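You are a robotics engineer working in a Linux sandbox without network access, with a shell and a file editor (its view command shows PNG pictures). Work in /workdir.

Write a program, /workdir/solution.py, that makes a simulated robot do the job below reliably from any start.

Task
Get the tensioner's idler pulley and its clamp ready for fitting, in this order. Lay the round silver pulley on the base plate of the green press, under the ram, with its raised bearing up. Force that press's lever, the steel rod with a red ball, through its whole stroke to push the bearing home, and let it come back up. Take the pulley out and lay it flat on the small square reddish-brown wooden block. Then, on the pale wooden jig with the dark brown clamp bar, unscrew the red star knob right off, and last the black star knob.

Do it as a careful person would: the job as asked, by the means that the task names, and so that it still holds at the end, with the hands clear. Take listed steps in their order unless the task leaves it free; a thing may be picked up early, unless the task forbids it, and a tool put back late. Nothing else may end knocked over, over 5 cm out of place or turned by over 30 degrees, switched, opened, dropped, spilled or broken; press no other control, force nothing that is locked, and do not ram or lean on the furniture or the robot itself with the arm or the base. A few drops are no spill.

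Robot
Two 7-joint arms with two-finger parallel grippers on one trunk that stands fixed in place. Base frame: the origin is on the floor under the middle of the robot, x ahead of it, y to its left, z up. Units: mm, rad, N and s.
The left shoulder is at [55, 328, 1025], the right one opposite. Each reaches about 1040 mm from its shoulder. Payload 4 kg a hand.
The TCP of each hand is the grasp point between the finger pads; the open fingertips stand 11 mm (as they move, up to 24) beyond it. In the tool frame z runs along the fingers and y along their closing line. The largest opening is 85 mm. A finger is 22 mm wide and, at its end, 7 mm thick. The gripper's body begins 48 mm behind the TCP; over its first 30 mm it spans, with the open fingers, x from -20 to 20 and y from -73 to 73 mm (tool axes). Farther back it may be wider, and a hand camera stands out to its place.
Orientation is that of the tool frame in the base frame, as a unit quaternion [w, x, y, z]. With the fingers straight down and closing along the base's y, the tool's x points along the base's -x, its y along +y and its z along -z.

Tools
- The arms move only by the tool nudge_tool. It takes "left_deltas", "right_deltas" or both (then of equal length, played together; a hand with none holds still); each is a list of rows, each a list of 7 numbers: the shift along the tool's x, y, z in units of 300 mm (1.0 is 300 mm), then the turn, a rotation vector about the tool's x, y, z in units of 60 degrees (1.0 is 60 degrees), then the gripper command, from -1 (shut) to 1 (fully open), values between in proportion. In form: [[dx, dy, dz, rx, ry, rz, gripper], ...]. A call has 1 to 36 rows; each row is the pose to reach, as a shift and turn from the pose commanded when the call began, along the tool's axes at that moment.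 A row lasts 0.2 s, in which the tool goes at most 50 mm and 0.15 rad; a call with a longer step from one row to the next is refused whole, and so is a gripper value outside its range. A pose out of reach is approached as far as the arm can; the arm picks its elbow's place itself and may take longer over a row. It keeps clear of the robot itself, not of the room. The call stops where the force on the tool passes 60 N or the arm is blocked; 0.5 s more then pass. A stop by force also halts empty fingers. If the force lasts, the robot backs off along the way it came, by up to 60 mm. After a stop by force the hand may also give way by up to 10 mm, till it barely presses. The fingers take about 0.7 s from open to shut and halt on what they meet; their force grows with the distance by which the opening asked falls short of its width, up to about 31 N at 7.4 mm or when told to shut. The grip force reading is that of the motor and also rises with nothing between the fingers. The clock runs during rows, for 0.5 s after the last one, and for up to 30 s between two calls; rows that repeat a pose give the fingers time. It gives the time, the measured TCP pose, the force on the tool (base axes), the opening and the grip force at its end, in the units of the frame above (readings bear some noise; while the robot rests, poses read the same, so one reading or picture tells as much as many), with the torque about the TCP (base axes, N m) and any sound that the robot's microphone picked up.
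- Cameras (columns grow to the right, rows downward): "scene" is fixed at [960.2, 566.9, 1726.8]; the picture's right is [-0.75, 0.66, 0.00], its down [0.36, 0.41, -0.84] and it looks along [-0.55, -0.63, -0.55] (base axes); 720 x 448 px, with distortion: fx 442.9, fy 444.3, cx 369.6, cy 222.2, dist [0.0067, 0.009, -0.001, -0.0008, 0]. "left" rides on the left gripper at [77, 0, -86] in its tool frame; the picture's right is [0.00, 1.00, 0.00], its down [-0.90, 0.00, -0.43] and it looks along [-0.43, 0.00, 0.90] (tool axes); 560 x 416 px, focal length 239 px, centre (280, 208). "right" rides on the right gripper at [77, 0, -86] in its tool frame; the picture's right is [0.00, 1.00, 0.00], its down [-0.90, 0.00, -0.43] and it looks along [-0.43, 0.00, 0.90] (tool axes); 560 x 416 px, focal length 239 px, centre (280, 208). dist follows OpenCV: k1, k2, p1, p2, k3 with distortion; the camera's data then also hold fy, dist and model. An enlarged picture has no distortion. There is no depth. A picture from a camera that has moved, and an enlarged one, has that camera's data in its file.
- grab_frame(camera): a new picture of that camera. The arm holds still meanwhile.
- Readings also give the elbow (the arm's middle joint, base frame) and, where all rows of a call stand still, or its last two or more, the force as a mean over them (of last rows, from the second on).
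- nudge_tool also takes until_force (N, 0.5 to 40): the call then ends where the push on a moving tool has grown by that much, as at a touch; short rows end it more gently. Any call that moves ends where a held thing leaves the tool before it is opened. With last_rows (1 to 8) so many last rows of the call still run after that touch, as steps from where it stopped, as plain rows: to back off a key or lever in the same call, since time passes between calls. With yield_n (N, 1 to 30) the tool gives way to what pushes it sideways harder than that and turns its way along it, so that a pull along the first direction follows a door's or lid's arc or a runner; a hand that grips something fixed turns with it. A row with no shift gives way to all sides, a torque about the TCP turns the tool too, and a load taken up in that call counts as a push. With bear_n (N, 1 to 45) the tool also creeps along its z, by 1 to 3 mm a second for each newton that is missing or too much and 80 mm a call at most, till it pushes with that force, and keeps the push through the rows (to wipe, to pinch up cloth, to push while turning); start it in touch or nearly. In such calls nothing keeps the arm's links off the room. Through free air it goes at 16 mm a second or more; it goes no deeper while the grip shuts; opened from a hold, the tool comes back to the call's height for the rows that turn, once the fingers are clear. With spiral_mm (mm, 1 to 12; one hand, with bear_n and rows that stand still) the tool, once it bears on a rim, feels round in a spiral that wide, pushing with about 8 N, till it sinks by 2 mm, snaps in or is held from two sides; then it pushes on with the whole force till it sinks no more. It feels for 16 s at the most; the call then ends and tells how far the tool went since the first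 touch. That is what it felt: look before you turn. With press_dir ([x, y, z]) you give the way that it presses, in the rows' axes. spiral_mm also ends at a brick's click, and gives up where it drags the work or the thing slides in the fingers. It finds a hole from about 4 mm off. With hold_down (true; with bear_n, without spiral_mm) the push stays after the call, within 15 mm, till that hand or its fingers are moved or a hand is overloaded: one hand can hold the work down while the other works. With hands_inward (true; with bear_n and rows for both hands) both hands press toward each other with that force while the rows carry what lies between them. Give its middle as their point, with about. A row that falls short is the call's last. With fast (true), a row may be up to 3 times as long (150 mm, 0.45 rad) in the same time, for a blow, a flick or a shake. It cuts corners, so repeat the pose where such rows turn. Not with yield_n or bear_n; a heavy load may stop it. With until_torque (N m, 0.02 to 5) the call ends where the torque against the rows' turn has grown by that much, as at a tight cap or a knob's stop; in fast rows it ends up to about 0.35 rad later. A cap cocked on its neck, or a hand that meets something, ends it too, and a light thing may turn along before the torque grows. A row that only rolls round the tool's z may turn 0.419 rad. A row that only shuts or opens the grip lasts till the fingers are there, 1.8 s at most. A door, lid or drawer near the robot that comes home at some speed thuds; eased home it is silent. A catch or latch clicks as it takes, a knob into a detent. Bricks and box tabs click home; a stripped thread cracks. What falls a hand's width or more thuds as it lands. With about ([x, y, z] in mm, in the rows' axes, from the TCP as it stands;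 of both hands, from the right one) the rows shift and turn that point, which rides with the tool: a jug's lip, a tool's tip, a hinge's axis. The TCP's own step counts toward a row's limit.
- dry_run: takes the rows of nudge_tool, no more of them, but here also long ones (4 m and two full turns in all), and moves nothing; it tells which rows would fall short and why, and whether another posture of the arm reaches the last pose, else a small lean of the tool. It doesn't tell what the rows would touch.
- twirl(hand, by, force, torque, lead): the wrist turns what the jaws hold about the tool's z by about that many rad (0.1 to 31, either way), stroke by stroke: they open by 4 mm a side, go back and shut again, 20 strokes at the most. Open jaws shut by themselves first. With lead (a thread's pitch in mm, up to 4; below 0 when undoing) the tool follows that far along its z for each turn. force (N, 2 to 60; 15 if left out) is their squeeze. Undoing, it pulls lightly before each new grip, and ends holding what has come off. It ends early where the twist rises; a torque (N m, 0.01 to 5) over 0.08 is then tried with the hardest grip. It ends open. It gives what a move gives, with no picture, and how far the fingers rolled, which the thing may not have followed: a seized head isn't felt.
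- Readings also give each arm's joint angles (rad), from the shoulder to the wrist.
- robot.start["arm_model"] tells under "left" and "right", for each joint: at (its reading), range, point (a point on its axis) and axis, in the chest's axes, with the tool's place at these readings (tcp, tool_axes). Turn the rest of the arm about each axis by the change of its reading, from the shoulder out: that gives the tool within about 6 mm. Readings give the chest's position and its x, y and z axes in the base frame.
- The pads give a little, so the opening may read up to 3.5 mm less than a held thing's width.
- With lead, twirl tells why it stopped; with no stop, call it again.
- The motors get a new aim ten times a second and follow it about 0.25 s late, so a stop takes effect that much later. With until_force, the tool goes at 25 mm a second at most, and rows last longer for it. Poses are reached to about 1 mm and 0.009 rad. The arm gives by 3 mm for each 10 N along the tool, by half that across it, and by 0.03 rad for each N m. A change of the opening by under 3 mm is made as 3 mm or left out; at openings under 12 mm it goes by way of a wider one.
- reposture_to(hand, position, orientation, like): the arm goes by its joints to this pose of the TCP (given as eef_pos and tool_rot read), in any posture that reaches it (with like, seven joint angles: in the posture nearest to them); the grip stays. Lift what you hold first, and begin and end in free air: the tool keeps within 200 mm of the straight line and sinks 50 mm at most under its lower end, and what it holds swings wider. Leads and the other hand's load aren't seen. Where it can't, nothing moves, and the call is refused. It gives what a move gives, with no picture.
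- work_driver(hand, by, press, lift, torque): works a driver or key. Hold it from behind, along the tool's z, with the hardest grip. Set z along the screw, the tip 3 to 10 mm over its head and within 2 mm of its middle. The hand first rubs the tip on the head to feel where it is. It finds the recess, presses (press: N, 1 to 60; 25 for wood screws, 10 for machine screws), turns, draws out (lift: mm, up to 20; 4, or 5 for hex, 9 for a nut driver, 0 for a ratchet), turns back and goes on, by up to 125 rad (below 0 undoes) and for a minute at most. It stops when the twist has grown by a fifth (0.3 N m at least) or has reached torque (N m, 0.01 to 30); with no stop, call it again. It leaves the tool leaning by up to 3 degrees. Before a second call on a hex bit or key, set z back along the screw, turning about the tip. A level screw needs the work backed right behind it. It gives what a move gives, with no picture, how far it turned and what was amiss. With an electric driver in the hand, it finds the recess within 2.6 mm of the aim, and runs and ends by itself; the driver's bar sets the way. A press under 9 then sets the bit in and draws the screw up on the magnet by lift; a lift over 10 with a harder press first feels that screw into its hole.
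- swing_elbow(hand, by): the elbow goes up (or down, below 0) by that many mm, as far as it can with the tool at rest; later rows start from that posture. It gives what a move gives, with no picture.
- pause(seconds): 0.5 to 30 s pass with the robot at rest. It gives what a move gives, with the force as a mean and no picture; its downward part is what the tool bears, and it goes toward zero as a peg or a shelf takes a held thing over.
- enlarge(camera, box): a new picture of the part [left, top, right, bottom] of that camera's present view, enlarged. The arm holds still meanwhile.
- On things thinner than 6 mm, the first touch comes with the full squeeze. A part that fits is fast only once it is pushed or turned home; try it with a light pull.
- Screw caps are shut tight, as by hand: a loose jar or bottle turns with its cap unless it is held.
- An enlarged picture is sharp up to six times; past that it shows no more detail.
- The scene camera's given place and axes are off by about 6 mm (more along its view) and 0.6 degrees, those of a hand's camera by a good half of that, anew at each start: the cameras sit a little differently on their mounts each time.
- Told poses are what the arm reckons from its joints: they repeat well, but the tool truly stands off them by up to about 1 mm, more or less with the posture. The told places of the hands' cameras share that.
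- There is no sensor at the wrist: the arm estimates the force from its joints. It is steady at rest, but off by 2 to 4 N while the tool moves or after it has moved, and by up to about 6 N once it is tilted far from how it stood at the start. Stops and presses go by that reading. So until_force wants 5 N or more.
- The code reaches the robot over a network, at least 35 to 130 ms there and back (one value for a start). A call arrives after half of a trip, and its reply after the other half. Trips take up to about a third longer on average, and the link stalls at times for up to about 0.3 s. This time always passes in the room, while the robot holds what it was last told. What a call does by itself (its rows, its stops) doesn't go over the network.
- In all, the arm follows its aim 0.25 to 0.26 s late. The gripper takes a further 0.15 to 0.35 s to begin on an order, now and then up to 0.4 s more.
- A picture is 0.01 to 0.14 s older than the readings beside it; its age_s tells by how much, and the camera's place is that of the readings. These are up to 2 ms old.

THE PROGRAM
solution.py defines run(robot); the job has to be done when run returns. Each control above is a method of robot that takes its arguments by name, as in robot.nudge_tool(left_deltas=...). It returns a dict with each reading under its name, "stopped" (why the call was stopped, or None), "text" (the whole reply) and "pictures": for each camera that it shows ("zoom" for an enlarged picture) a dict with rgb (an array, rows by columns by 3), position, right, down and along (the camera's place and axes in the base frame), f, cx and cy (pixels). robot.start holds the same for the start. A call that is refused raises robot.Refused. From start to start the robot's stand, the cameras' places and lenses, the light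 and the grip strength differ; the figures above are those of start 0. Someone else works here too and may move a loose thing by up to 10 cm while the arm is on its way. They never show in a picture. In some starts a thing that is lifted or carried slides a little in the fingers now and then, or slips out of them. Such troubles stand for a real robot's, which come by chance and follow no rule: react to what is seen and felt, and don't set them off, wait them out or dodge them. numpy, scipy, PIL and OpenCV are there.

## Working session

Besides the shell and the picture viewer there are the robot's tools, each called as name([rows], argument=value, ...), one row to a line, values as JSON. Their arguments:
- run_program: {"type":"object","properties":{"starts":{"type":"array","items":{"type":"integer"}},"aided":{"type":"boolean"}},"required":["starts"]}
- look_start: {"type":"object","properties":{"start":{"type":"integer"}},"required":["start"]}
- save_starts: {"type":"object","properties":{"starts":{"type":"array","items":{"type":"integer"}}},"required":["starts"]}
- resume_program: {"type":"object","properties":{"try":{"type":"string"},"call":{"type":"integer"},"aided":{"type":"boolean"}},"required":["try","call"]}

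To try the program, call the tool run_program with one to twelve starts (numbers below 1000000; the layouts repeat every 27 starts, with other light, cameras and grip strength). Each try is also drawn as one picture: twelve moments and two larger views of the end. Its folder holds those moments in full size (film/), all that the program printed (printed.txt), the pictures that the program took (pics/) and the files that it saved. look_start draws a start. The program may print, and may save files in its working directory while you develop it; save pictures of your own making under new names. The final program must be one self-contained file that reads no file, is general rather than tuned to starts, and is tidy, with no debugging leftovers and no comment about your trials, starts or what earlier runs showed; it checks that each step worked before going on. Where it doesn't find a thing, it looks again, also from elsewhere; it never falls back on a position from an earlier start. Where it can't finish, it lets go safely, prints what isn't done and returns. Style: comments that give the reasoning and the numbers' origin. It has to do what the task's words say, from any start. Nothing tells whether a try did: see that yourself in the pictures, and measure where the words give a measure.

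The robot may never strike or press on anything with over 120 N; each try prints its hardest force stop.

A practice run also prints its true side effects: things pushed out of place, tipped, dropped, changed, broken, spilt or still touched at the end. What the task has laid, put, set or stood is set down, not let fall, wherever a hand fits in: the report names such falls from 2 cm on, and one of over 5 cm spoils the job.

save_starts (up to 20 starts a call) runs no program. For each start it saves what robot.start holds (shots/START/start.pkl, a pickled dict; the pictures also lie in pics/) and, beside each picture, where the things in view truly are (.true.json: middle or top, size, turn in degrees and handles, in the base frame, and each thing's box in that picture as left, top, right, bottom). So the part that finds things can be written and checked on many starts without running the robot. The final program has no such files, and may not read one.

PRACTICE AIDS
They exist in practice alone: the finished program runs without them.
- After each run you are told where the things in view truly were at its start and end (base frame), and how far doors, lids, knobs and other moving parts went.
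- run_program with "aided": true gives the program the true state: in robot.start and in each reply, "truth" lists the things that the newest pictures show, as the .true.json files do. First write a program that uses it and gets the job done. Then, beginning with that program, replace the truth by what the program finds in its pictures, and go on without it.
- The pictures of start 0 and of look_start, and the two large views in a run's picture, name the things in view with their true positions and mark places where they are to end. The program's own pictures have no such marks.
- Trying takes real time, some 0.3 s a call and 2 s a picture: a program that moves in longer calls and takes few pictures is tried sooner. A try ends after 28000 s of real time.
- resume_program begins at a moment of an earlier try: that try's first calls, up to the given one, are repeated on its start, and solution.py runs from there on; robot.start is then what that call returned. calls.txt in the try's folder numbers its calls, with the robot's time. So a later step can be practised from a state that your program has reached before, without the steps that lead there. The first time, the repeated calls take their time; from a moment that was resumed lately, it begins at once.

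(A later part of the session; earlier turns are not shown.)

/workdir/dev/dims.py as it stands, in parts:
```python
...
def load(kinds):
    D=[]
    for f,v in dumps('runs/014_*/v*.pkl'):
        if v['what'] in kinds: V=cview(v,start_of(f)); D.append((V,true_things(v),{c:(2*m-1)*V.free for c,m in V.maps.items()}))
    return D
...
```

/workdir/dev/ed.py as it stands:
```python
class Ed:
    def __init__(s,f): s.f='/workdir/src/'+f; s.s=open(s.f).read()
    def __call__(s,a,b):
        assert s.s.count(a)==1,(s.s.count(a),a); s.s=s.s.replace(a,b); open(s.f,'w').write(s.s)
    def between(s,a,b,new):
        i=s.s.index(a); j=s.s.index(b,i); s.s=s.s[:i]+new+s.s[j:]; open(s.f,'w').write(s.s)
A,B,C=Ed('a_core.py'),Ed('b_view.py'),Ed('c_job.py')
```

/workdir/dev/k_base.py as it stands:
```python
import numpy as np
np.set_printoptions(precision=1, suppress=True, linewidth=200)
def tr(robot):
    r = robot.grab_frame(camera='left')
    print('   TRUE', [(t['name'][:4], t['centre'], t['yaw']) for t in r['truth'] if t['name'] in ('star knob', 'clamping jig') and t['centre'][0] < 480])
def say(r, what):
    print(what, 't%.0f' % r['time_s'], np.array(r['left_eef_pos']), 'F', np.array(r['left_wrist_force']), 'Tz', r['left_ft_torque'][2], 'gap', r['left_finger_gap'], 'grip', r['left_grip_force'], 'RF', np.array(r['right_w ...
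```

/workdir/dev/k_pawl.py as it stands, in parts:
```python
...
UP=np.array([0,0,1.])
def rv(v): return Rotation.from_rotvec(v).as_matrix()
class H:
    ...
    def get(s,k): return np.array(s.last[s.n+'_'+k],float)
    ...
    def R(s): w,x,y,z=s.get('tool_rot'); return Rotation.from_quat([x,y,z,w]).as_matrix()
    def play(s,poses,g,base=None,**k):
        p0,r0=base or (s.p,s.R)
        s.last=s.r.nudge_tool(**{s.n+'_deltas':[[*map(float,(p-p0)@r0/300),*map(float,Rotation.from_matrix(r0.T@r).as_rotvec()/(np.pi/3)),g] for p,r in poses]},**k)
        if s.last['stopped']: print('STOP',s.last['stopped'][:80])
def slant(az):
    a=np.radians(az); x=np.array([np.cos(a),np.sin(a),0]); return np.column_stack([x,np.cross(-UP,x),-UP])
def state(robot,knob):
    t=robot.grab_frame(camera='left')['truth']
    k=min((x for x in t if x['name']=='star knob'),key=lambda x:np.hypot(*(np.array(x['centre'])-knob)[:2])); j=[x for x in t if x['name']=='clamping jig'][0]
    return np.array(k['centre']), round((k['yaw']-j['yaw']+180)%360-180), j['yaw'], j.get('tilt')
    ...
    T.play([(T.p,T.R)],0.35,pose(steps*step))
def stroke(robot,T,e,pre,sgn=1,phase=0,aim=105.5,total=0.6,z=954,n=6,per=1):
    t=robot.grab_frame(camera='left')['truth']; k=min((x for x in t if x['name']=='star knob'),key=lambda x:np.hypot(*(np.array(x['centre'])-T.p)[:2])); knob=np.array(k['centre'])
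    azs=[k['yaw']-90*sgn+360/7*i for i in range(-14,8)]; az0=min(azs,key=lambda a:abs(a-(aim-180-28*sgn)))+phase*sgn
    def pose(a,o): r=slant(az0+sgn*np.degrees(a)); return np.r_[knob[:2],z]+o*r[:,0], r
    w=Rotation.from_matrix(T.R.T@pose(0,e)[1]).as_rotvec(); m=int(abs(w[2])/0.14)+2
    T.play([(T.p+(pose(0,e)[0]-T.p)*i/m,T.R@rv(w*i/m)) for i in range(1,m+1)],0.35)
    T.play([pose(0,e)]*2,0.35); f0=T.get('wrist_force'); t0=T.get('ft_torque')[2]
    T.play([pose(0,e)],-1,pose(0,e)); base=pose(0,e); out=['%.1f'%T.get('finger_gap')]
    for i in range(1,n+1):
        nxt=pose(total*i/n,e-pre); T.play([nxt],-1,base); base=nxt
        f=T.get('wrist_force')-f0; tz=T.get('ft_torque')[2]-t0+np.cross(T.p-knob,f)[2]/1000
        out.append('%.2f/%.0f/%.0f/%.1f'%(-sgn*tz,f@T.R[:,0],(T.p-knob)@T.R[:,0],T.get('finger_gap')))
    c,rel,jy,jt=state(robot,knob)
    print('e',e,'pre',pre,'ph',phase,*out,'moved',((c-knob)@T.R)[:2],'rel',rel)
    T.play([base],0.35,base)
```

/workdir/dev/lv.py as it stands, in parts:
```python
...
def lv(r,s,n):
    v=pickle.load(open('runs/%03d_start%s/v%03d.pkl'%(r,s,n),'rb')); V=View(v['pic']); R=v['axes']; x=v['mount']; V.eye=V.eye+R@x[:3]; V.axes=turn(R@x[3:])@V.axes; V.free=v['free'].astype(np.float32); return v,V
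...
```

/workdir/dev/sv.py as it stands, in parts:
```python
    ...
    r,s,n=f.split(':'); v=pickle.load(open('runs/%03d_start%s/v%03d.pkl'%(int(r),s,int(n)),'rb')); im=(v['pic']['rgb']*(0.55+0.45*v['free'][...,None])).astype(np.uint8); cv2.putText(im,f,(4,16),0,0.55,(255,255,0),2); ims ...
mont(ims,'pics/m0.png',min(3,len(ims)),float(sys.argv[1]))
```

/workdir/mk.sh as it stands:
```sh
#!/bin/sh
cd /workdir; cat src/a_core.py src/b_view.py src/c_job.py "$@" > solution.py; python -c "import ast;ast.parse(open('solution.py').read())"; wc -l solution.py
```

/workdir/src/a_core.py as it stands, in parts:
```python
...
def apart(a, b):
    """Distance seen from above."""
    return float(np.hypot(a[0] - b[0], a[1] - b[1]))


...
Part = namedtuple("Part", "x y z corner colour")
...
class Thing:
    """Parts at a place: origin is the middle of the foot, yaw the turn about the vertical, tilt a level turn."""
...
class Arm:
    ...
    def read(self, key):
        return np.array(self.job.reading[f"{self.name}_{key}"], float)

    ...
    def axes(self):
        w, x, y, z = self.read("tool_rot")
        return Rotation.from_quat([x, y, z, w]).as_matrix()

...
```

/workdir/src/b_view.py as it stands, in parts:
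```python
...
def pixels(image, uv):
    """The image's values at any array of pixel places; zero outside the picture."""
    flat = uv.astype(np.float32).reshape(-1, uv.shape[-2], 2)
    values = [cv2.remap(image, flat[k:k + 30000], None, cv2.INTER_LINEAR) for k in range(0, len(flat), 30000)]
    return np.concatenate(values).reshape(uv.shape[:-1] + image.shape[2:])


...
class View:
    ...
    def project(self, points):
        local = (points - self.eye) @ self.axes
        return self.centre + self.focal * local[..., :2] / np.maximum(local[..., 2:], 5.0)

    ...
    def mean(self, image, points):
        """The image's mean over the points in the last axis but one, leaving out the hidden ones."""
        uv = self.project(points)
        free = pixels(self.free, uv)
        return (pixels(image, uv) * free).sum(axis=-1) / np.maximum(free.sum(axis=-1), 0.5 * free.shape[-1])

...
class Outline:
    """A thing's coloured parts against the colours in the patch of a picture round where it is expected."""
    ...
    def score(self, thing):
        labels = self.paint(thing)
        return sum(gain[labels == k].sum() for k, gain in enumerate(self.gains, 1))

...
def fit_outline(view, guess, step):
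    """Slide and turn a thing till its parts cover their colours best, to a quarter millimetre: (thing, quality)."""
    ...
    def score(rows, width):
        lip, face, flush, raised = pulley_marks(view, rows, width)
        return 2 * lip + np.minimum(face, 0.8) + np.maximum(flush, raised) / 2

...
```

```bash
cd /workdir && python - <<'EOF'
s=open('dev/k_pawl.py').read()
s=s[:s.index('def stroke')]+'''def stroke(robot,T,e,pre,sgn=1,phase=0,aim=105.5,total=0.6,z=954,n=6,per=1):
    t=robot.grab_frame(camera='left')['truth']; k=min((x for x in t if x['name']=='star knob'),key=lambda x:np.hypot(*(np.array(x['centre'])-T.p)[:2])); knob=np.array(k['centre'])
    azs=[k['yaw']+90*sgn+360/7*i for i in range(-14,8)]; az0=min(azs,key=lambda a:abs(a-(aim-180+10*sgn)))+phase*sgn
    def pose(a,o): r=slant(az0+sgn*np.degrees(a)); return np.r_[knob[:2],z]-o*r[:,0], r
    w=Rotation.from_matrix(T.R.T@pose(0,e)[1]).as_rotvec(); m=int(abs(w[2])/0.14)+2
    T.play([(T.p+(pose(0,e)[0]-T.p)*i/m,T.R@rv(w*i/m)) for i in range(1,m+1)],0.35)
    T.play([pose(0,e)]*2,0.35); f0=T.get('wrist_force'); t0=T.get('ft_torque')[2]
    T.play([pose(0,e)],-1,pose(0,e)); base=pose(0,e); out=['%.1f'%T.get('finger_gap')]
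    for i in range(1,n+1):
        nxt=pose(total*i/n,e-pre); T.play([pose(total*(i-1+(j+1)/per)/n,e-pre) for j in range(per)],-1,base); base=nxt
        f=T.get('wrist_force')-f0; tz=T.get('ft_torque')[2]-t0+np.cross(T.p-knob,f)[2]/1000
        out.append('%.2f/%.0f/%.0f'%(-sgn*tz,-f@T.R[:,0],(knob-T.p)@T.R[:,0]))
        if T.get('finger_gap')<32: out.append('off'); break
    c,rel,jy,jt=state(robot,knob)
    print('e',e,'pre',pre,'ph',phase,'z',z,*out,'moved',((c-knob)@T.R)[:2],'rel',rel,'tilt',jt)
    T.play([base],0.35,base)
'''
open('dev/k_pawl.py','w').write(s)
EOF
cat dev/k_base.py dev/k_pawl.py - > solution.py <<'EOF'
def run(robot):
    T=H(robot,'left'); R=H(robot,'right')
    R.play([(R.p,R.R)]*6,-1,bear_n=40,hold_down=True,press_dir=(-UP@R.R).tolist())
    for z in (951,962): stroke(robot,T,0,0,-1,-8,total=0.3,z=z)
    for e,pre,ph in ((14,4,-8),(14,8,-8),(14,4,-14),(12,4,-8),(12,4,-14),(12,2,-20),(14,8,-14)):
        stroke(robot,T,e,pre,-1,ph,total=0.56,n=8)
    stroke(robot,T,13,4,1,-10,total=0.7,n=1,per=10)
EOF
```

```text
(no output)
```

resume_program(try="018_start17", call=172, aided=true)

```text
start 17: the program ran to its end; ended at 627 s after 109 calls; force stops 0; side effects: jig plate is still touched; picture: runs/026_start17/film.png
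truly, at the start (base frame, mm): idler pulley middle [570.0, -25.0, 911.0], turned 0.0 degrees; arbor press anvil top [730.0, -10.0, 940.0], turned 180.0 degrees; arbor press lever middle [680.0, -79.0, 1191.0], turned to -0.0 degrees (shut 0.0, open 115.0); cherry foot block middle [590.0, 110.0, 912.0], turned 0.0 degrees; clamping jig middle [420.0, 210.0, 920.0], turned 90.0 degrees; vise handle middle [390.0, -256.0, 950.0], turned to 0.0 degrees (shut 0.0, open 4080.0); star knob middle [420.0, 256.0, 941.0], turned 90.0 degrees; steel flat bar middle [350.0, 410.0, 904.0], turned 0.0 degrees; vise jaw middle [390.0, -161.0, 963.0], slid to 0.0 (shut 0.0, open 68.0); jig clamp bar middle [420.0, 210.0, 923.0], turned 90.0 degrees; star knob middle [420.0, 166.0, 941.0], turned 90.0 degrees; mill file middle [450.0, 490.0, 911.0], turned 0.0 degrees; pulley bearing middle [570.0, -25.0, 926.0], slid to 0.0 (shut 0.0, open 10.0)
truly, at the end (base frame, mm): idler pulley middle [590.0, 108.0, 936.0], turned -23.0 degrees; arbor press anvil top [730.0, -10.0, 940.0], turned 180.0 degrees; arbor press lever middle [680.0, -79.0, 1191.0], turned to -0.0 degrees (shut 0.0, open 115.0); cherry foot block middle [590.0, 110.0, 912.0], turned 0.0 degrees; clamping jig middle [411.0, 200.0, 920.0], turned 102.0 degrees; star knob middle [401.0, 245.0, 941.0], turned 129.0 degrees; jig clamp bar middle [411.0, 200.0, 923.0], turned 102.0 degrees; star knob middle [536.0, 164.0, 914.0], turned -71.0 degrees; pulley bearing middle [590.0, 108.0, 941.0], slid to 10.0 (shut 0.0, open 10.0); steel flat bar middle [350.0, 410.0, 904.0], turned 0.0 degrees; mill file middle [450.0, 490.0, 911.0], turned 0.0 degrees; vise jaw middle [390.0, -161.0, 963.0], slid to 0.0 (shut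 0.0, open 68.0); arbor press ram middle [730.0, -10.0, 1117.0], slid to 0.0 (shut 0.0, open 40.0); vise handle middle [390.0, -256.0, 950.0], turned to 0.0 degrees (shut 0.0, open 4080.0)
truly, parts that move: arbor press lever turns from 0 (shut) to 115 (open) degrees: -0 at the start, -0 to -0 on the way, -0 at the end; vise handle turns from 0 (shut) to 4080 (open) degrees: 0 at the start, 0 to 0 on the way, 0 at the end; vise jaw slides from 0 (shut) to 68 (open) mm: 0 at the start, 0 to 0 on the way, 0 at the end; pulley bearing slides from 0 (shut) to 10 (open) mm: 0 at the start, 0 to 10 on the way, 10 at the end; arbor press ram slides from 0 (shut) to 40 (open) mm: 0 at the start, 0 to 0 on the way, 0 at the end
e 0 pre 0 ph -8 z 951 36.3 0.35/-1/0 0.29/1/1 0.47/1/2 0.52/2/1 0.54/1/0 0.31/3/1 moved [0. 0.] rel 0 tilt 0
e 0 pre 0 ph -8 z 962 36.8 0.35/0/0 0.41/1/1 0.50/2/2 0.73/2/2 0.60/2/1 0.55/2/1 moved [0. 0.] rel 0 tilt 0
e 14 pre 4 ph -8 z 954 32.9 0.55/9/15 0.60/12/16 0.56/13/17 -0.12/13/17 off moved [2.8 2.2] rel 0 tilt 0
e 14 pre 8 ph -8 z 954 33.6 0.52/12/14 0.65/15/15 0.78/16/16 0.13/18/15 off moved [2.1 3.5] rel 0 tilt 0
e 14 pre 4 ph -14 z 954 32.9 0.53/9/15 0.53/11/16 0.61/13/17 0.15/16/18 off moved [1.2 0.8] rel 0 tilt 0
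e 12 pre 4 ph -8 z 954 34.0 0.42/9/13 0.63/11/14 0.83/12/16 0.65/14/17 0.06/14/16 off moved [2.2 3.5] rel 0 tilt 0
e 12 pre 4 ph -14 z 954 34.0 0.46/9/12 0.57/11/13 0.68/12/14 0.83/14/15 1.00/17/16 0.10/15/16 off moved [2.7 2.4] rel 0 tilt 0
e 12 pre 2 ph -20 z 954 34.5 -0.03/6/12 0.09/7/14 0.16/8/15 0.33/12/16 0.43/11/17 0.46/15/18 -0.21/15/18 off moved [0.2 1. ] rel 0 tilt 0
e 14 pre 8 ph -14 z 954 32.9 0.44/15/14 0.58/15/14 0.89/17/15 0.74/18/16 0.15/17/15 off moved [3.6 3.5] rel 0 tilt 0
e 13 pre 4 ph -10 z 954 33.6 0.06/13/17 moved [0. 0.] rel 27 tilt 0
```

```bash
cd /workdir && cat dev/lv.py && python - <<'EOF'
exec(open('/workdir/dev/ed.py').read())
A('''Part = namedtuple("Part", "x y z corner colour")


def disc(radius, z, colour=None, x=0.0):
    return Part((x - radius, x + radius), (-radius, radius), z, radius, colour)
''','''Part = namedtuple("Part", "x y z corner colour facets", defaults=[24])


def disc(radius, z, colour=None, x=0.0, facets=24):
    return Part((x - radius, x + radius), (-radius, radius), z, radius, colour, facets)
''')
B('''    angles = np.radians(np.arange(7.5, 360, 15)) if r else np.radians([45, 135, 225, 315])
''','''    count = part.facets if r else 4
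    angles = 2 * np.pi * (np.arange(count) + 0.5) / count
''')
EOF
./mk.sh; cat > dev/t11.py <<'EOF'
import sys,glob,pickle; sys.path[:0]=['.','dev']
import numpy as np, solution as S
from lv import lv
np.set_printoptions(precision=1,suppress=True,linewidth=200)
cases=[]
for f in sorted(glob.glob('runs/0[12][2678]_start*/v*.pkl')):
    v=pickle.load(open(f,'rb'))
    if v['axes'][2,2]<-0.99 and v['gap']>84 and v['truth']:
        ks=[t for t in v['truth'] if t['name']=='star knob' and S.apart(t['centre'],v['place'])<10]
        if ks:
            p=f.split('/'); _,view=lv(int(p[1][:3]),p[1].split('start')[1],int(p[2][1:4])); cases.append((f[5:],'red' if v['cam']=='right' else 'black',view,ks[0]))
print(len(cases))
def fit(view,c,k,R,z0,z1,hub):
    parts=[S.disc(hub,(0,z0),c),S.disc(R,(z0,z1),c,facets=7)]
    fits=[S.fit_outline(view,S.Thing(parts,[k['centre'][0]+1,k['centre'][1]-1,928],y),2.0)[0] for y in (0,17,34)]
    o=S.Outline(view,fits[0],8); t=max(fits,key=o.score); return t,o.score(t)/o.zoom**2
if __name__=='__main__':
  for R,z0,z1,hub in ((17.5,12,25,9),(19,12,25,9),(19,14,26,9),(19,16,26,9),(19,12,26,9),(18.5,14,26,9)):
    E=[]
    for n,c,view,k in cases:
        t,s=fit(view,c,k,R,z0,z1,hub); E.append([*((t.origin-k['centre'])[:2]@view.axes[:2,:2]),(t.yaw+180-k['yaw']+25.7)%(360/7)-25.7,s,c=='red'])
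    E=np.array(E); print(R,z0,z1,hub,'red',E[E[:,4]==1,:4].mean(0),E[E[:,4]==1,:3].std(0),'black',E[E[:,4]==0,:4].mean(0),E[E[:,4]==0,:3].std(0),'max',np.abs(E[:,:3]).max(0))
EOF
python dev/t11.py
```

```text
exec(open('dev/data.py').read())
def lv(r,s,n):
    v=pickle.load(open('runs/%03d_start%s/v%03d.pkl'%(r,s,n),'rb')); V=View(v['pic']); R=v['axes']; x=v['mount']; V.eye=V.eye+R@x[:3]; V.axes=turn(R@x[3:])@V.axes; V.free=v['free'].astype(np.float32); return v,V
if __name__=='__main__':
  for a in((17,2,11),(17,2,12),(17,7,9),(16,1,9)):
    v,V=lv(*a); P=true_things(v)['pulley'].origin
    g=np.array([[P[0]+x,P[1]+y,P[2],0,0] for x in np.arange(-14,15,1.) for y in np.arange(-14,15,1.)])
    m=np.array(pulley_marks(V,g,1.2)); k=m[0].argmax(); print(a,g[k,:2]-P[:2],m[:,k],V.project(P))
1278 solution.pyTraceback (most recent call last):
  File "/workdir/dev/t11.py", line 8, in <module>
    if v['axes'][2,2]<-0.99 and v['gap']>84 and v['truth']:
       ~^^^^^^^^
KeyError: 'axes'
```

```bash
cd /workdir && sed -i "s#runs/0\[12\]\[2678\]_start\*/v\*.pkl#runs/0*_start*/v*.pkl#; s#if v\['axes'\]\[2,2\]<-0.99#if 'free' in v and v['axes'][2,2]<-0.99#" dev/t11.py && python dev/t11.py
```

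```text
26
17.5 12 25 9 red [   0.    -0.8    7.6 2250.2] [1.3 0.9 8.2] black [   0.2   -1.    15.5 2189.1] [0.8 0.9 2. ] max [ 4.   2.6 23.8]
19 12 25 9 red [   0.    -0.6   13.3 2408.7] [1.2 0.9 1.6] black [   0.6   -1.7   12.6 2234.8] [0.7 0.9 1.3] max [ 3.3  3.3 15.5]
19 14 26 9 red [  -0.    -1.2   13.3 2406.5] [1.2 0.9 1.8] black [   0.6   -2.2   12.  2229.7] [0.7 0.9 1.7] max [ 3.3  3.7 15.5]
19 16 26 9 red [   0.1   -1.6   13.1 2406.1] [1.1 0.9 1.9] black [   0.5   -2.4   12.3 2257. ] [0.7 0.9 1.2] max [ 3.   4.  14.7]
19 12 26 9 red [  -0.    -1.    13.6 2383.2] [1.2 0.9 1.4] black [   0.6   -2.1   11.2 2195.9] [0.7 0.9 2.3] max [ 3.3  3.7 16.7]
18.5 14 26 9 red [   0.1   -1.3   12.4 2404.8] [1.1 0.9 1.3] black [   0.5   -2.1   13.3 2273.9] [0.7 0.9 0.6] max [ 3.   3.6 14.9]
```

```bash
cd /workdir && cat > dev/t12.py <<'EOF'
exec(open('dev/t11.py').read().split("if __name__")[0])
import cv2
ims=[]
for n,c,view,k in cases[::4][:7]:
    # rectified top view: world +x to the right, +y up
    g=np.arange(-32,32,0.36); X,Y=np.meshgrid(g,-g); P=np.dstack([k['centre'][0]+X,k['centre'][1]+Y,np.full(X.shape,954.)])
    im=np.clip(S.pixels(view.rgb,view.project(P))*(1.0 if c=='red' else 2.0),0,255).astype(np.uint8).copy(); cv2.putText(im,'%.0f'%k['yaw'],(4,14),0,0.5,(0,0,255),1); ims.append(im)
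cv2.imwrite('pics/m0.png',np.hstack(ims)[...,::-1])
EOF
python dev/t12.py
```

```text
26
```

View /workdir/pics/m0.png

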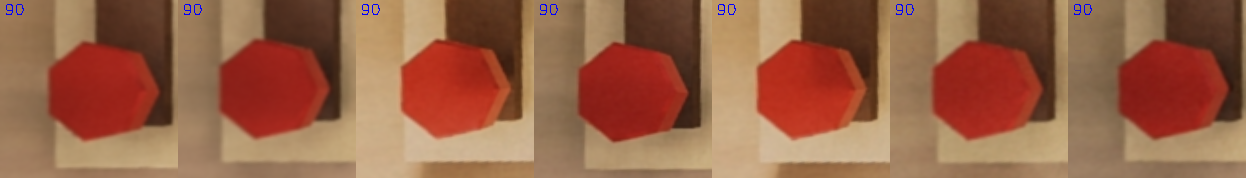

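```bash
cd /workdir && cat dev/k_base.py dev/k_pawl.py - > solution.py <<'EOF'
def run(robot):
    T=H(robot,'left'); R=H(robot,'right')
    R.play([(R.p,R.R)]*6,-1,bear_n=40,hold_down=True,press_dir=(-UP@R.R).tolist())
    for e,pre,ph,z in ((10,4,-14,954),(8,2,-14,954),(10,2,-14,954),(10,4,-19,954),(11,4,-14,960),(9,3,-14,960),(13,5,-14,960),(11,4,-8,960)):
        stroke(robot,T,e,pre,-1,ph,total=0.56,n=8,z=z,aim=112)
    stroke(robot,T,11,4,1,-14,total=0.65,n=1,per=10,z=958,aim=112)
EOF
```

```text
(no output)
```

resume_program(try="018_start17", call=172, aided=true)

```text
start 17: the program ran to its end; ended at 625 s after 108 calls; force stops 0; side effects: jig plate is still touched; picture: runs/027_start17/film.png
truly, at the start (base frame, mm): idler pulley middle [570.0, -25.0, 911.0], turned 0.0 degrees; arbor press anvil top [730.0, -10.0, 940.0], turned 180.0 degrees; arbor press lever middle [680.0, -79.0, 1191.0], turned to -0.0 degrees (shut 0.0, open 115.0); cherry foot block middle [590.0, 110.0, 912.0], turned 0.0 degrees; clamping jig middle [420.0, 210.0, 920.0], turned 90.0 degrees; vise handle middle [390.0, -256.0, 950.0], turned to 0.0 degrees (shut 0.0, open 4080.0); star knob middle [420.0, 256.0, 941.0], turned 90.0 degrees; steel flat bar middle [350.0, 410.0, 904.0], turned 0.0 degrees; vise jaw middle [390.0, -161.0, 963.0], slid to 0.0 (shut 0.0, open 68.0); jig clamp bar middle [420.0, 210.0, 923.0], turned 90.0 degrees; star knob middle [420.0, 166.0, 941.0], turned 90.0 degrees; mill file middle [450.0, 490.0, 911.0], turned 0.0 degrees; pulley bearing middle [570.0, -25.0, 926.0], slid to 0.0 (shut 0.0, open 10.0)
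truly, at the end (base frame, mm): idler pulley middle [590.0, 108.0, 936.0], turned -23.0 degrees; arbor press anvil top [730.0, -10.0, 940.0], turned 180.0 degrees; arbor press lever middle [680.0, -79.0, 1191.0], turned to -0.0 degrees (shut 0.0, open 115.0); cherry foot block middle [590.0, 110.0, 912.0], turned 0.0 degrees; clamping jig middle [403.0, 193.0, 920.0], turned 109.0 degrees; star knob middle [388.0, 236.0, 941.0], turned 130.0 degrees; jig clamp bar middle [403.0, 193.0, 923.0], turned 109.0 degrees; star knob middle [536.0, 164.0, 914.0], turned -71.0 degrees; pulley bearing middle [590.0, 108.0, 941.0], slid to 10.0 (shut 0.0, open 10.0); steel flat bar middle [350.0, 410.0, 904.0], turned 0.0 degrees; mill file middle [450.0, 490.0, 911.0], turned 0.0 degrees; vise jaw middle [390.0, -161.0, 963.0], slid to 0.0 (shut 0.0, open 68.0); arbor press ram middle [730.0, -10.0, 1117.0], slid to 0.0 (shut 0.0, open 40.0); vise handle middle [390.0, -256.0, 950.0], turned to 0.0 degrees (shut 0.0, open 4080.0)
truly, parts that move: arbor press lever turns from 0 (shut) to 115 (open) degrees: -0 at the start, -0 to -0 on the way, -0 at the end; vise handle turns from 0 (shut) to 4080 (open) degrees: 0 at the start, 0 to 0 on the way, 0 at the end; vise jaw slides from 0 (shut) to 68 (open) mm: 0 at the start, 0 to 0 on the way, 0 at the end; pulley bearing slides from 0 (shut) to 10 (open) mm: 0 at the start, 0 to 10 on the way, 10 at the end; arbor press ram slides from 0 (shut) to 40 (open) mm: 0 at the start, 0 to 0 on the way, 0 at the end
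e 10 pre 4 ph -14 z 954 35.2 0.24/6/10 0.47/8/11 0.61/10/12 0.65/12/14 0.65/15/15 0.07/16/14 0.08/15/14 off moved [4.8 3.3] rel 0 tilt 0
e 8 pre 2 ph -14 z 954 35.2 0.40/6/10 0.59/8/11 0.61/9/12 0.90/11/13 0.85/13/14 0.22/13/13 0.34/13/13 off moved [4.7 3.5] rel 0 tilt 0
e 10 pre 2 ph -14 z 954 34.7 0.41/6/11 0.57/7/12 0.57/9/13 0.72/10/14 0.99/13/15 0.23/13/15 0.16/14/16 off moved [2.3 3.5] rel 0 tilt 0
e 10 pre 4 ph -19 z 954 34.7 0.49/10/11 0.47/10/11 0.63/13/13 0.59/12/13 0.76/14/14 0.81/15/15 0.10/16/14 off moved [3.6 2.3] rel -1 tilt 0
e 11 pre 4 ph -14 z 960 34.5 0.41/10/13 0.50/10/13 0.46/13/14 0.78/13/15 0.70/14/16 0.13/15/15 off moved [2.7 3.5] rel 0 tilt 0
e 9 pre 3 ph -14 z 960 35.6 0.61/5/9 0.54/8/10 0.50/10/11 0.66/11/13 0.77/12/14 0.86/14/15 0.18/13/13 off moved [3.9 3.2] rel 0 tilt 0
e 13 pre 5 ph -14 z 960 33.1 0.44/10/15 0.48/11/16 0.66/14/16 0.69/16/17 -0.06/16/17 off moved [2.1 1.9] rel 0 tilt 0
e 11 pre 4 ph -8 z 960 34.7 0.73/9/12 0.74/10/13 0.87/11/14 0.81/12/15 0.17/13/13 0.35/15/14 off moved [4.  4.2] rel 0 tilt 0
e 11 pre 4 ph -14 z 958 34.7 0.37/17/15 moved [-0.2  1.4] rel 21 tilt 0
```

```bash
cd /workdir && cat mk.sh && cat dev/ed.py && wc -l src/* && cat src/a_core.py
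```

```text
#!/bin/sh
cd /workdir; cat src/a_core.py src/b_view.py src/c_job.py "$@" > solution.py; python -c "import ast;ast.parse(open('solution.py').read())"; wc -l solution.py
class Ed:
    def __init__(s,f): s.f='/workdir/src/'+f; s.s=open(s.f).read()
    def __call__(s,a,b):
        assert s.s.count(a)==1,(s.s.count(a),a); s.s=s.s.replace(a,b); open(s.f,'w').write(s.s)
    def between(s,a,b,new):
        i=s.s.index(a); j=s.s.index(b,i); s.s=s.s[:i]+new+s.s[j:]; open(s.f,'w').write(s.s)
A,B,C=Ed('a_core.py'),Ed('b_view.py'),Ed('c_job.py')
  410 src/a_core.py
  362 src/b_view.py
  506 src/c_job.py
 1278 total
"""Press the idler pulley's bearing home, lay the pulley on its block, and take the jig's star knobs off.

The left hand carries the pulley by its rim, the right hand pulls the lever, and for each knob one hand holds
the jig down while the other unscrews. Things are found by fitting their known shapes to the pictures.
Units are mm and N; azimuths, dips and yaws are in degrees, turns in rad. Places are in the robot's base frame.
"""
from collections import namedtuple
from contextlib import suppress
from itertools import product

import cv2
import numpy as np
from scipy.spatial.transform import Rotation

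UP = np.array([0.0, 0.0, 1.0])
BENCH = 900.0  # the height of the bench's top


class Trouble(Exception):
    """A step did not go as planned."""


class Dropped(Trouble):
    """What the hand carried has slipped out of it."""


class OutOfReach(Trouble):
    """The arm fell short of a pose without touching anything."""


# ---------------------------------------------------------------- geometry

def turn(vector):
    return cv2.Rodrigues(np.asarray(vector, float))[0]


def turn_of(matrix):
    return Rotation.from_matrix(matrix).as_rotvec()


def heading(azimuth):
    a = np.radians(azimuth)
    return np.array([np.cos(a), np.sin(a), 0.0])


def azimuth_of(vector):
    return float(np.degrees(np.arctan2(vector[1], vector[0])))


def slant(azimuth, dip):
    """Tool axes for fingers that point along an azimuth and dip below level, with the camera on top."""
    ahead, d = heading(azimuth), np.radians(dip)
    z = ahead * np.cos(d) - UP * np.sin(d)
    x = ahead * np.sin(d) + UP * np.cos(d)
    return np.column_stack([x, np.cross(z, x), z])


def facing(axes):
    """The azimuth of a slanted tool; its closing line gives that even with the fingers straight down."""
    return azimuth_of(axes[:, 1]) + 90


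def apart(a, b):
    """Distance seen from above."""
    return float(np.hypot(a[0] - b[0], a[1] - b[1]))


def trace(way, spacing=4.0):
    """Poses close together along straight legs through the poses of a way; a radian counts as 250 mm."""
    places, axes = [way[0][0][None]], [way[0][1][None]]
    for (p0, r0), (p1, r1) in zip(way, way[1:]):
        w = turn_of(r0.T @ r1)
        count = int(max(np.linalg.norm(p1 - p0), 250 * np.linalg.norm(w)) / spacing) + 1
        share = np.arange(1, count + 1)[:, None] / count
        places.append(p0 + (p1 - p0) * share)
        axes.append(r0 @ Rotation.from_rotvec(w * share).as_matrix())
    return np.concatenate(places), np.concatenate(axes)


# ---------------------------------------------------------------- the things on the bench

# A part is an upright prism with rounded corners, in its thing's own frame. The sizes are the things' own,
# as measured in the hand cameras' pictures. Parts with a colour are looked for; all parts are kept clear of.
Part = namedtuple("Part", "x y z corner colour facets", defaults=[24])


def disc(radius, z, colour=None, x=0.0, facets=24):
    return Part((x - radius, x + radius), (-radius, radius), z, radius, colour, facets)


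PULLEY_RADIUS, PULLEY_THICK, BEARING_RISE = 40.0, 22.0, 10.0
PLATE_TOP, BLOCK_TOP, JIG_TOP, BAR_TOP, STUD_TOP, KNOB_TOP = 40.0, 25.0, 18.0, 28.0, 40.0, 53.0
KNOB_RADIUS, KNOB_TALL, KNOB_AT = 17.5, 25.0, {"red": -45.0, "black": 45.0}
# The press's frame lies under the ram, with y toward its open side. The lever rests leaning back.
PIVOT, LEVER_LENGTH, LEVER_REST, BALL_RADIUS = np.array([-50.0, -35.0, 185.0]), 239.0, -17.5, 17.0

PRESS = [Part((-63.5, 63.5), (-148, 70), (0, PLATE_TOP), 8, "green"),
         Part((-30, 30), (-145, -80), (PLATE_TOP, 245), 6, "green"),
         Part((-35, 35), (-145, 28), (134, 245), 6, "green"),
         Part((-12, 12), (-12, 12), (100, 330), 0, None),
         Part((-65, -30), (-52, -18), (168, 202), 0, None)]
LEVER = [Part((-56, -44), (-75, -30), (200, 310), 5, None), Part((-67, -33), (-124, -65), (310, 430), 15, None)]
VISE = [disc(73, (0, 16), "blue"),
        Part((-37, 37), (-55, 80), (10, 82), 0, "blue"),
        Part((-54, 54), (-60, -12), (78, 125), 0, "blue"),
        Part((-54, 54), (-160, -115), (36, 125), 0, "blue"),
        Part((-85, 85), (-195, -170), (35, 65), 0, None)]
PULLEY = [disc(PULLEY_RADIUS, (0, PULLEY_THICK), "steel"), disc(14, (PULLEY_THICK, PULLEY_THICK + BEARING_RISE))]
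BLOCK = [Part((-35, 35), (-35, 35), (0, BLOCK_TOP), 0, "cherry")]
JIG = [Part((-80, 80), (-40, 40), (0, JIG_TOP), 0, None), Part((-59, 59), (-14, 14), (JIG_TOP, BAR_TOP), 0, "brown")]


def knob_parts(colour, x=0.0, foot=0.0):
    return [disc(9, (foot, foot + 12), colour, x), disc(KNOB_RADIUS, (foot + 12, foot + KNOB_TALL), colour, x)]


def jig_parts(knobs):
    """The jig with these knobs still on it, and bare studs for the others."""
    parts = list(JIG)
    for colour, x in KNOB_AT.items():
        parts += knob_parts(colour, x, BAR_TOP) if colour in knobs else [disc(4, (BAR_TOP, STUD_TOP), None, x)]
    return parts


class Thing:
    """Parts at a place: origin is the middle of the foot, yaw the turn about the vertical, tilt a level turn."""

    def __init__(self, parts, origin, yaw=0.0, tilt=(0.0, 0.0)):
        self.parts, self.origin, self.yaw, self.tilt = parts, np.array(origin, float), float(yaw), np.array(tilt)
        self.axes = turn([*tilt, 0.0]) @ turn(np.radians(yaw) * UP)

    def off(self, other):
        """How far this is from another sight of the same thing, taken 60 mm out from its middle."""
        return float(np.linalg.norm(self.origin - other.origin) + 60 * np.linalg.norm(turn_of(self.axes.T @ other.axes)))

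    def at(self, x, y, z):
        return self.origin + self.axes @ [x, y, z]

    def distance(self, points):
        """Signed distance from each point to the nearest part."""
        local = (points - self.origin) @ self.axes
        nearest = np.inf
        for part in self.parts:
            low, high = np.transpose([part.x, part.y, part.z])
            out = np.abs(local - (low + high) / 2) - (high - low) / 2
            a, b, up = out[..., 0] + part.corner, out[..., 1] + part.corner, out[..., 2]
            side = np.hypot(np.maximum(a, 0), np.maximum(b, 0)) + np.minimum(np.maximum(a, b), 0) - part.corner
            nearest = np.minimum(nearest, np.hypot(np.maximum(side, 0), np.maximum(up, 0))
                                 + np.minimum(np.maximum(side, up), 0))
        return nearest


def lever_pose(press, angle):
    """The ball's place with the lever pulled by an angle, and tool axes that hold it from the side and roll along."""
    swing = press.axes @ turn([-np.radians(angle + LEVER_REST), 0, 0])
    return press.at(*PIVOT) + swing @ (LEVER_LENGTH * UP), swing @ slant(0, 0)


def lever_angle(press, place):
    local = (place - press.at(*PIVOT)) @ press.axes
    return float(np.degrees(np.arctan2(local[1], local[2]))) - LEVER_REST


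# ---------------------------------------------------------------- the arms

OPEN, SHUT = 85.0, 0.0
KNOB_OPENING = 56.0  # 10 mm a side round a knob, and clear of the other knob


def fingertip(opening):
    """How far the tips stand beyond the TCP: 11 mm open, 24 mm shut, on the arc of their linkage."""
    return 24 - 13 * (opening / OPEN) ** 2


def hand_spheres(opening):
    """The hand and wrist as spheres (x, y, z, radius) in the tool frame."""
    tip, pad, shut = fingertip(opening), opening / 2, 1 - opening / OPEN
    joint = np.array([pad + 23, tip - 50])
    knuckle = np.array([62 - 7 * shut, -87 + 24 * shut])
    finger = [(8, pad + 3.5, tip - 3.5, 3.5), (0, pad + 3.5, tip - 3.5, 3.5), (7.5, pad + 3.5, tip - 13, 3.5),
              (7, pad + 5, tip - 23, 4), (6, pad + 10, tip - 36, 7), (5, *joint, 9),
              (5, *(joint + knuckle) / 2, 9), (5, *knuckle, 9), (12, pad / 2 + 10, -52, 8), (0, 20, -72, 22)]
    spheres = {(sx * x, sy * y, z, r) for x, y, z, r in finger for sx in (-1, 1) for sy in (-1, 1)}
    spheres |= {(0, 0, -115, 40)} | {(0, 0, z, 47) for z in range(-160, -341, -30)}
    camera = {(77, 0, -86, 20), (55, 0, -115, 16), (55, 25, -170, 28), (55, -25, -170, 28)}
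    connector = {(-47, y, z, 19) for y in (-5, 5) for z in (-106, -125)}
    return np.array(sorted(spheres | camera | connector), float)


def clearance(things, places, axes, spheres):
    """For each tool pose, the least room between the spheres and the bench or any of the things."""
    points = np.einsum("kij,nj->kni", np.reshape(axes, (-1, 3, 3)), spheres[:, :3]) + np.reshape(places, (-1, 1, 3))
    room = points[..., 2] - BENCH
    for thing in things:
        room = np.minimum(room, thing.distance(points))
    return (room - spheres[:, 3]).min(axis=1)


class Joints:
    """One arm's kinematics, from the model that the robot gives at its start."""

    def __init__(self, model, chest, side):
        self.side, self.home = side, np.array(model["at"])
        self.low, self.high = np.transpose(model["range"])
        self.points, self.tcp = np.array(model["point"]) + chest, np.array(model["tcp"]) + chest
        self.axes = np.array(model["axis"]) / np.linalg.norm(model["axis"], axis=1, keepdims=True)
        self.tool = Rotation.from_matrix(np.transpose(model["tool_axes"])).as_matrix()

    def forward(self, angles):
        rotation, shift, points, axes = np.eye(3), np.zeros(3), [], []
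        for point, axis, change in zip(self.points, self.axes, angles - self.home):
            points.append(rotation @ point + shift)
            axes.append(rotation @ axis)
            step = turn(axis * change)
            shift, rotation = shift + rotation @ (point - step @ point), rotation @ step
        return rotation @ self.tcp + shift, rotation @ self.tool, np.array(points), np.array(axes)

    def solve(self, place, tool, angles):
        """Damped least squares from the given angles, the third of which stays; None if it doesn't get there."""
        for _ in range(30):
            p, r, points, axes = self.forward(angles)
            error = np.r_[(place - p) / 300, cv2.Rodrigues(tool @ r.T)[0].ravel()]
            if np.linalg.norm(error) < 2e-3:
                return angles
            jacobian = np.vstack([np.cross(axes, p - points).T / 300, axes.T]) * [1, 1, 0, 1, 1, 1, 1]
            step = jacobian.T @ np.linalg.solve(jacobian @ jacobian.T + 1e-3 * np.eye(6), error)
            angles = np.clip(angles + step * min(1, 0.4 / np.abs(step).max()), self.low, self.high)
        return None

    def spare(self, angles):
        """How far, in rad, the most hard-pressed joint is from its limit."""
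        return float(np.minimum(angles - self.low, self.high - angles).min())

    def posture(self, place, tool):
        """Joint angles for a pose with the elbow up or a little out, and no joint at its limit; or None."""
        wrist = place - 310 * tool[:, 2] - self.points[1]
        best = None
        for elbow, bend, roll in product((0.0, -0.7), (0.8, -0.6), (0.8, -0.8)):
            seed = np.array([-self.side * np.arctan2(wrist[1], wrist[0]), 0.6, elbow, 1.5, 0.0, bend, roll])
            angles = self.solve(place, tool, seed)
            if angles is not None and self.spare(angles) > (0.1 if best is None else self.spare(best) + 0.05):
                best = angles
            if best is not None and self.spare(best) > 0.35:
                break
        return best


class Arm:
    """One arm. Every reply holds the readings of both, so they share the latest one through the job."""

    def __init__(self, job, name, side):
        self.job, self.name, self.side = job, name, side
        start = job.robot.start
        self.joints = Joints(start["arm_model"][name], np.array(start["chest position"]), side)
        self.order = OPEN  # the opening that every row asks for
        self.load = None  # what the hand carries, as spheres in the tool frame
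        self.mount, self.mount_quality = np.zeros(6), 0.0

    def read(self, key):
        return np.array(self.job.reading[f"{self.name}_{key}"], float)

    @property
    def place(self):
        return self.read("eef_pos")

    @property
    def axes(self):
        w, x, y, z = self.read("tool_rot")
        return Rotation.from_quat([x, y, z, w]).as_matrix()

    @property
    def gap(self):
        return float(np.clip(self.read("finger_gap"), SHUT, OPEN))

    @property
    def wrist(self):
        return self.read("joint angles")[6]

    def spheres(self):
        hand = hand_spheres(self.gap)
        return hand if self.load is None else np.vstack([hand, self.load])

    def distance(self, points):
        """Distance from points to the hand and wrist, taken as a rod 60 mm thick in radius."""
        local = (points - self.place) @ self.axes
        return np.linalg.norm(local - np.clip(local, [0, 0, -340], [0, 0, -35]), axis=-1) - 60

    def call(self, control, **arguments):
        self.job.reading = getattr(self.job.robot, control)(**arguments)
        stopped = self.job.reading["stopped"]
        if self.load is not None and (self.gap < 10 or "left the tool" in (stopped or "")):
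            self.load = None
            raise Dropped(f"something slipped out of the {self.name} hand")
        return stopped

    def play(self, poses, base=None, **options):
        """One row for each pose. Rows count from the commanded pose: base, or in free air the measured one."""
        for first in range(0, len(poses), 36):
            p0, r0 = base or (self.place, self.axes)
            rows = [[*((p - p0) @ r0 / 300), *(turn_of(r0.T @ r) / (np.pi / 3)), 2 * self.order / OPEN - 1]
                    for p, r in poses[first:first + 36]]
            stopped = self.call("nudge_tool", **{f"{self.name}_deltas": np.array(rows).tolist()}, **options)
            if stopped:
                return stopped
            base = poses[first:first + 36][-1]
        return None

    def grip(self, opening):
        self.order = opening
        if opening != SHUT:
            self.load = None
        self.play([(self.place, self.axes)])

    def miss(self, place, axes):
        return max(np.linalg.norm(self.place - place), 150 * np.linalg.norm(turn_of(self.axes.T @ axes)))

    def feel(self, place, force=10, step=4.0):
        """Go straight to a place, slowly; True if a touch ended the move."""
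        places, axes = trace([(self.place, self.axes), (place, self.axes)], step)
        return bool(self.play(list(zip(places[1:], axes[1:])), until_force=force))

    def lower(self, place):
        """Go down to a touch, at a place or up to 8 mm under it; False if nothing is there.

        The force reading wavers by 4 N, so a stop well above the place only counts once it repeats.
        """
        last = np.inf
        for _ in range(5):
            if not self.feel(place - 8 * UP, 6, 3.0):
                return False
            if self.place[2] < place[2] + 2 or self.place[2] > last - 1:
                break
            last = self.place[2]
        return True

    def put_down(self):
        """Lower the load till it rests on whatever is under it, the bench at the last."""
        points = self.place + self.load[:, :3] @ self.axes.T
        self.lower(self.place - (np.min(points[:, 2] - self.load[:, 3]) - BENCH) * UP)

    def roll(self, angle):
        """Roll about the fingers; a positive angle raises the last joint's reading on either arm."""
        shares = np.linspace(0, 1, int(abs(angle) / 0.25) + 2)[1:]
        self.play([(self.place, self.axes @ turn(self.side * share * angle * UP)) for share in shares])

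    def roll_to(self, wrist):
        """Roll till the last joint reads this again. The elbow takes up part of a roll, so it may need two."""
        for _ in range(2):
            if abs(wrist - self.wrist) > 0.2:
                self.roll(np.clip(wrist - self.wrist, -3, 3))

    def follow(self, way):
        """Go through the poses of a way: 40 mm a second near things, up to 160 in the open."""
        places, axes = trace([(self.place, self.axes), *way], 2.0)
        room = clearance(self.job.obstacles(self), places, axes, self.spheres())
        poses, k = [], 0
        while k < len(places) - 1:
            k = min(k + int(np.clip(4 + room[k:k + 20].min() / 4, 4, 16)), len(places) - 1)
            poses.append((places[k], axes[k]))
        stopped = self.play(poses)
        for _ in range(2):
            if not stopped and 3 < self.miss(*way[-1]) < 35:
                stopped = self.play(way[-1:] * 2)
        if stopped:
            raise Trouble(f"the {self.name} arm was stopped: {stopped}")
        if self.miss(*way[-1]) > 5:
            raise OutOfReach(f"the {self.name} arm fell short of where it was sent")

    def route(self, place, axes):
        """The cheapest way to a pose that keeps off the things: straight, or round by one or two corners."""
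        start, goal, spheres, things = (self.place, self.axes), (place, axes), self.spheres(), self.job.obstacles(self)
        ends = [clearance(things, *pose, spheres)[0] for pose in (start, goal)]

        def clear(way):
            # A way keeps 15 mm of room, but near its ends no more than the ends themselves have.
            places, turns = trace([start, *way], 10.0)
            needed = np.minimum(ends[0] + np.linalg.norm(places - start[0], axis=1) / 8,
                                ends[1] + np.linalg.norm(places - place, axis=1) / 8)
            return np.all(clearance(things, places, turns, spheres) > np.minimum(needed - 2, 15))

        def cost(way):
            # A load is carried low, so that it falls only a little if it slips.
            corners = np.array([start[0], *(p for p, _ in way)])
            height = corners[:, 2].max() - max(start[0][2], place[2])
            return np.linalg.norm(np.diff(corners, axis=0), axis=1).sum() + (0 if self.load is None else 8 * height)

        def escapes(p, r):
            return [(p - heading(facing(r)) * b + UP * h, r) for b in (0, 40, 90, 160) for h in (0, 15, 40, 90, 180)]

        for way in sorted(([a, b, goal] for a in escapes(*start) for b in escapes(*goal)), key=cost):
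            if clear(way):
                return way
        raise Trouble(f"the {self.name} hand has no free way")

    def go(self, place, axes):
        if self.miss(place, axes) > 1.5:
            self.follow(self.route(place, axes))

    def reposture(self, place, axes):
        """Go by the joints to an elbow-up posture. The tool may stray, so both ends must be high above the work."""
        like = self.joints.posture(place, axes)
        if like is None:
            raise OutOfReach(f"the {self.name} arm cannot reach that far")
        x, y, z, w = Rotation.from_matrix(axes).as_quat().tolist()
        try:
            self.call("reposture_to", hand=self.name, position=place.tolist(), orientation=[w, x, y, z],
                      like=like.tolist())
        except self.job.robot.Refused:
            pass  # it knows no way by the joints; the straight way below may still do
        self.go(place, axes)
```

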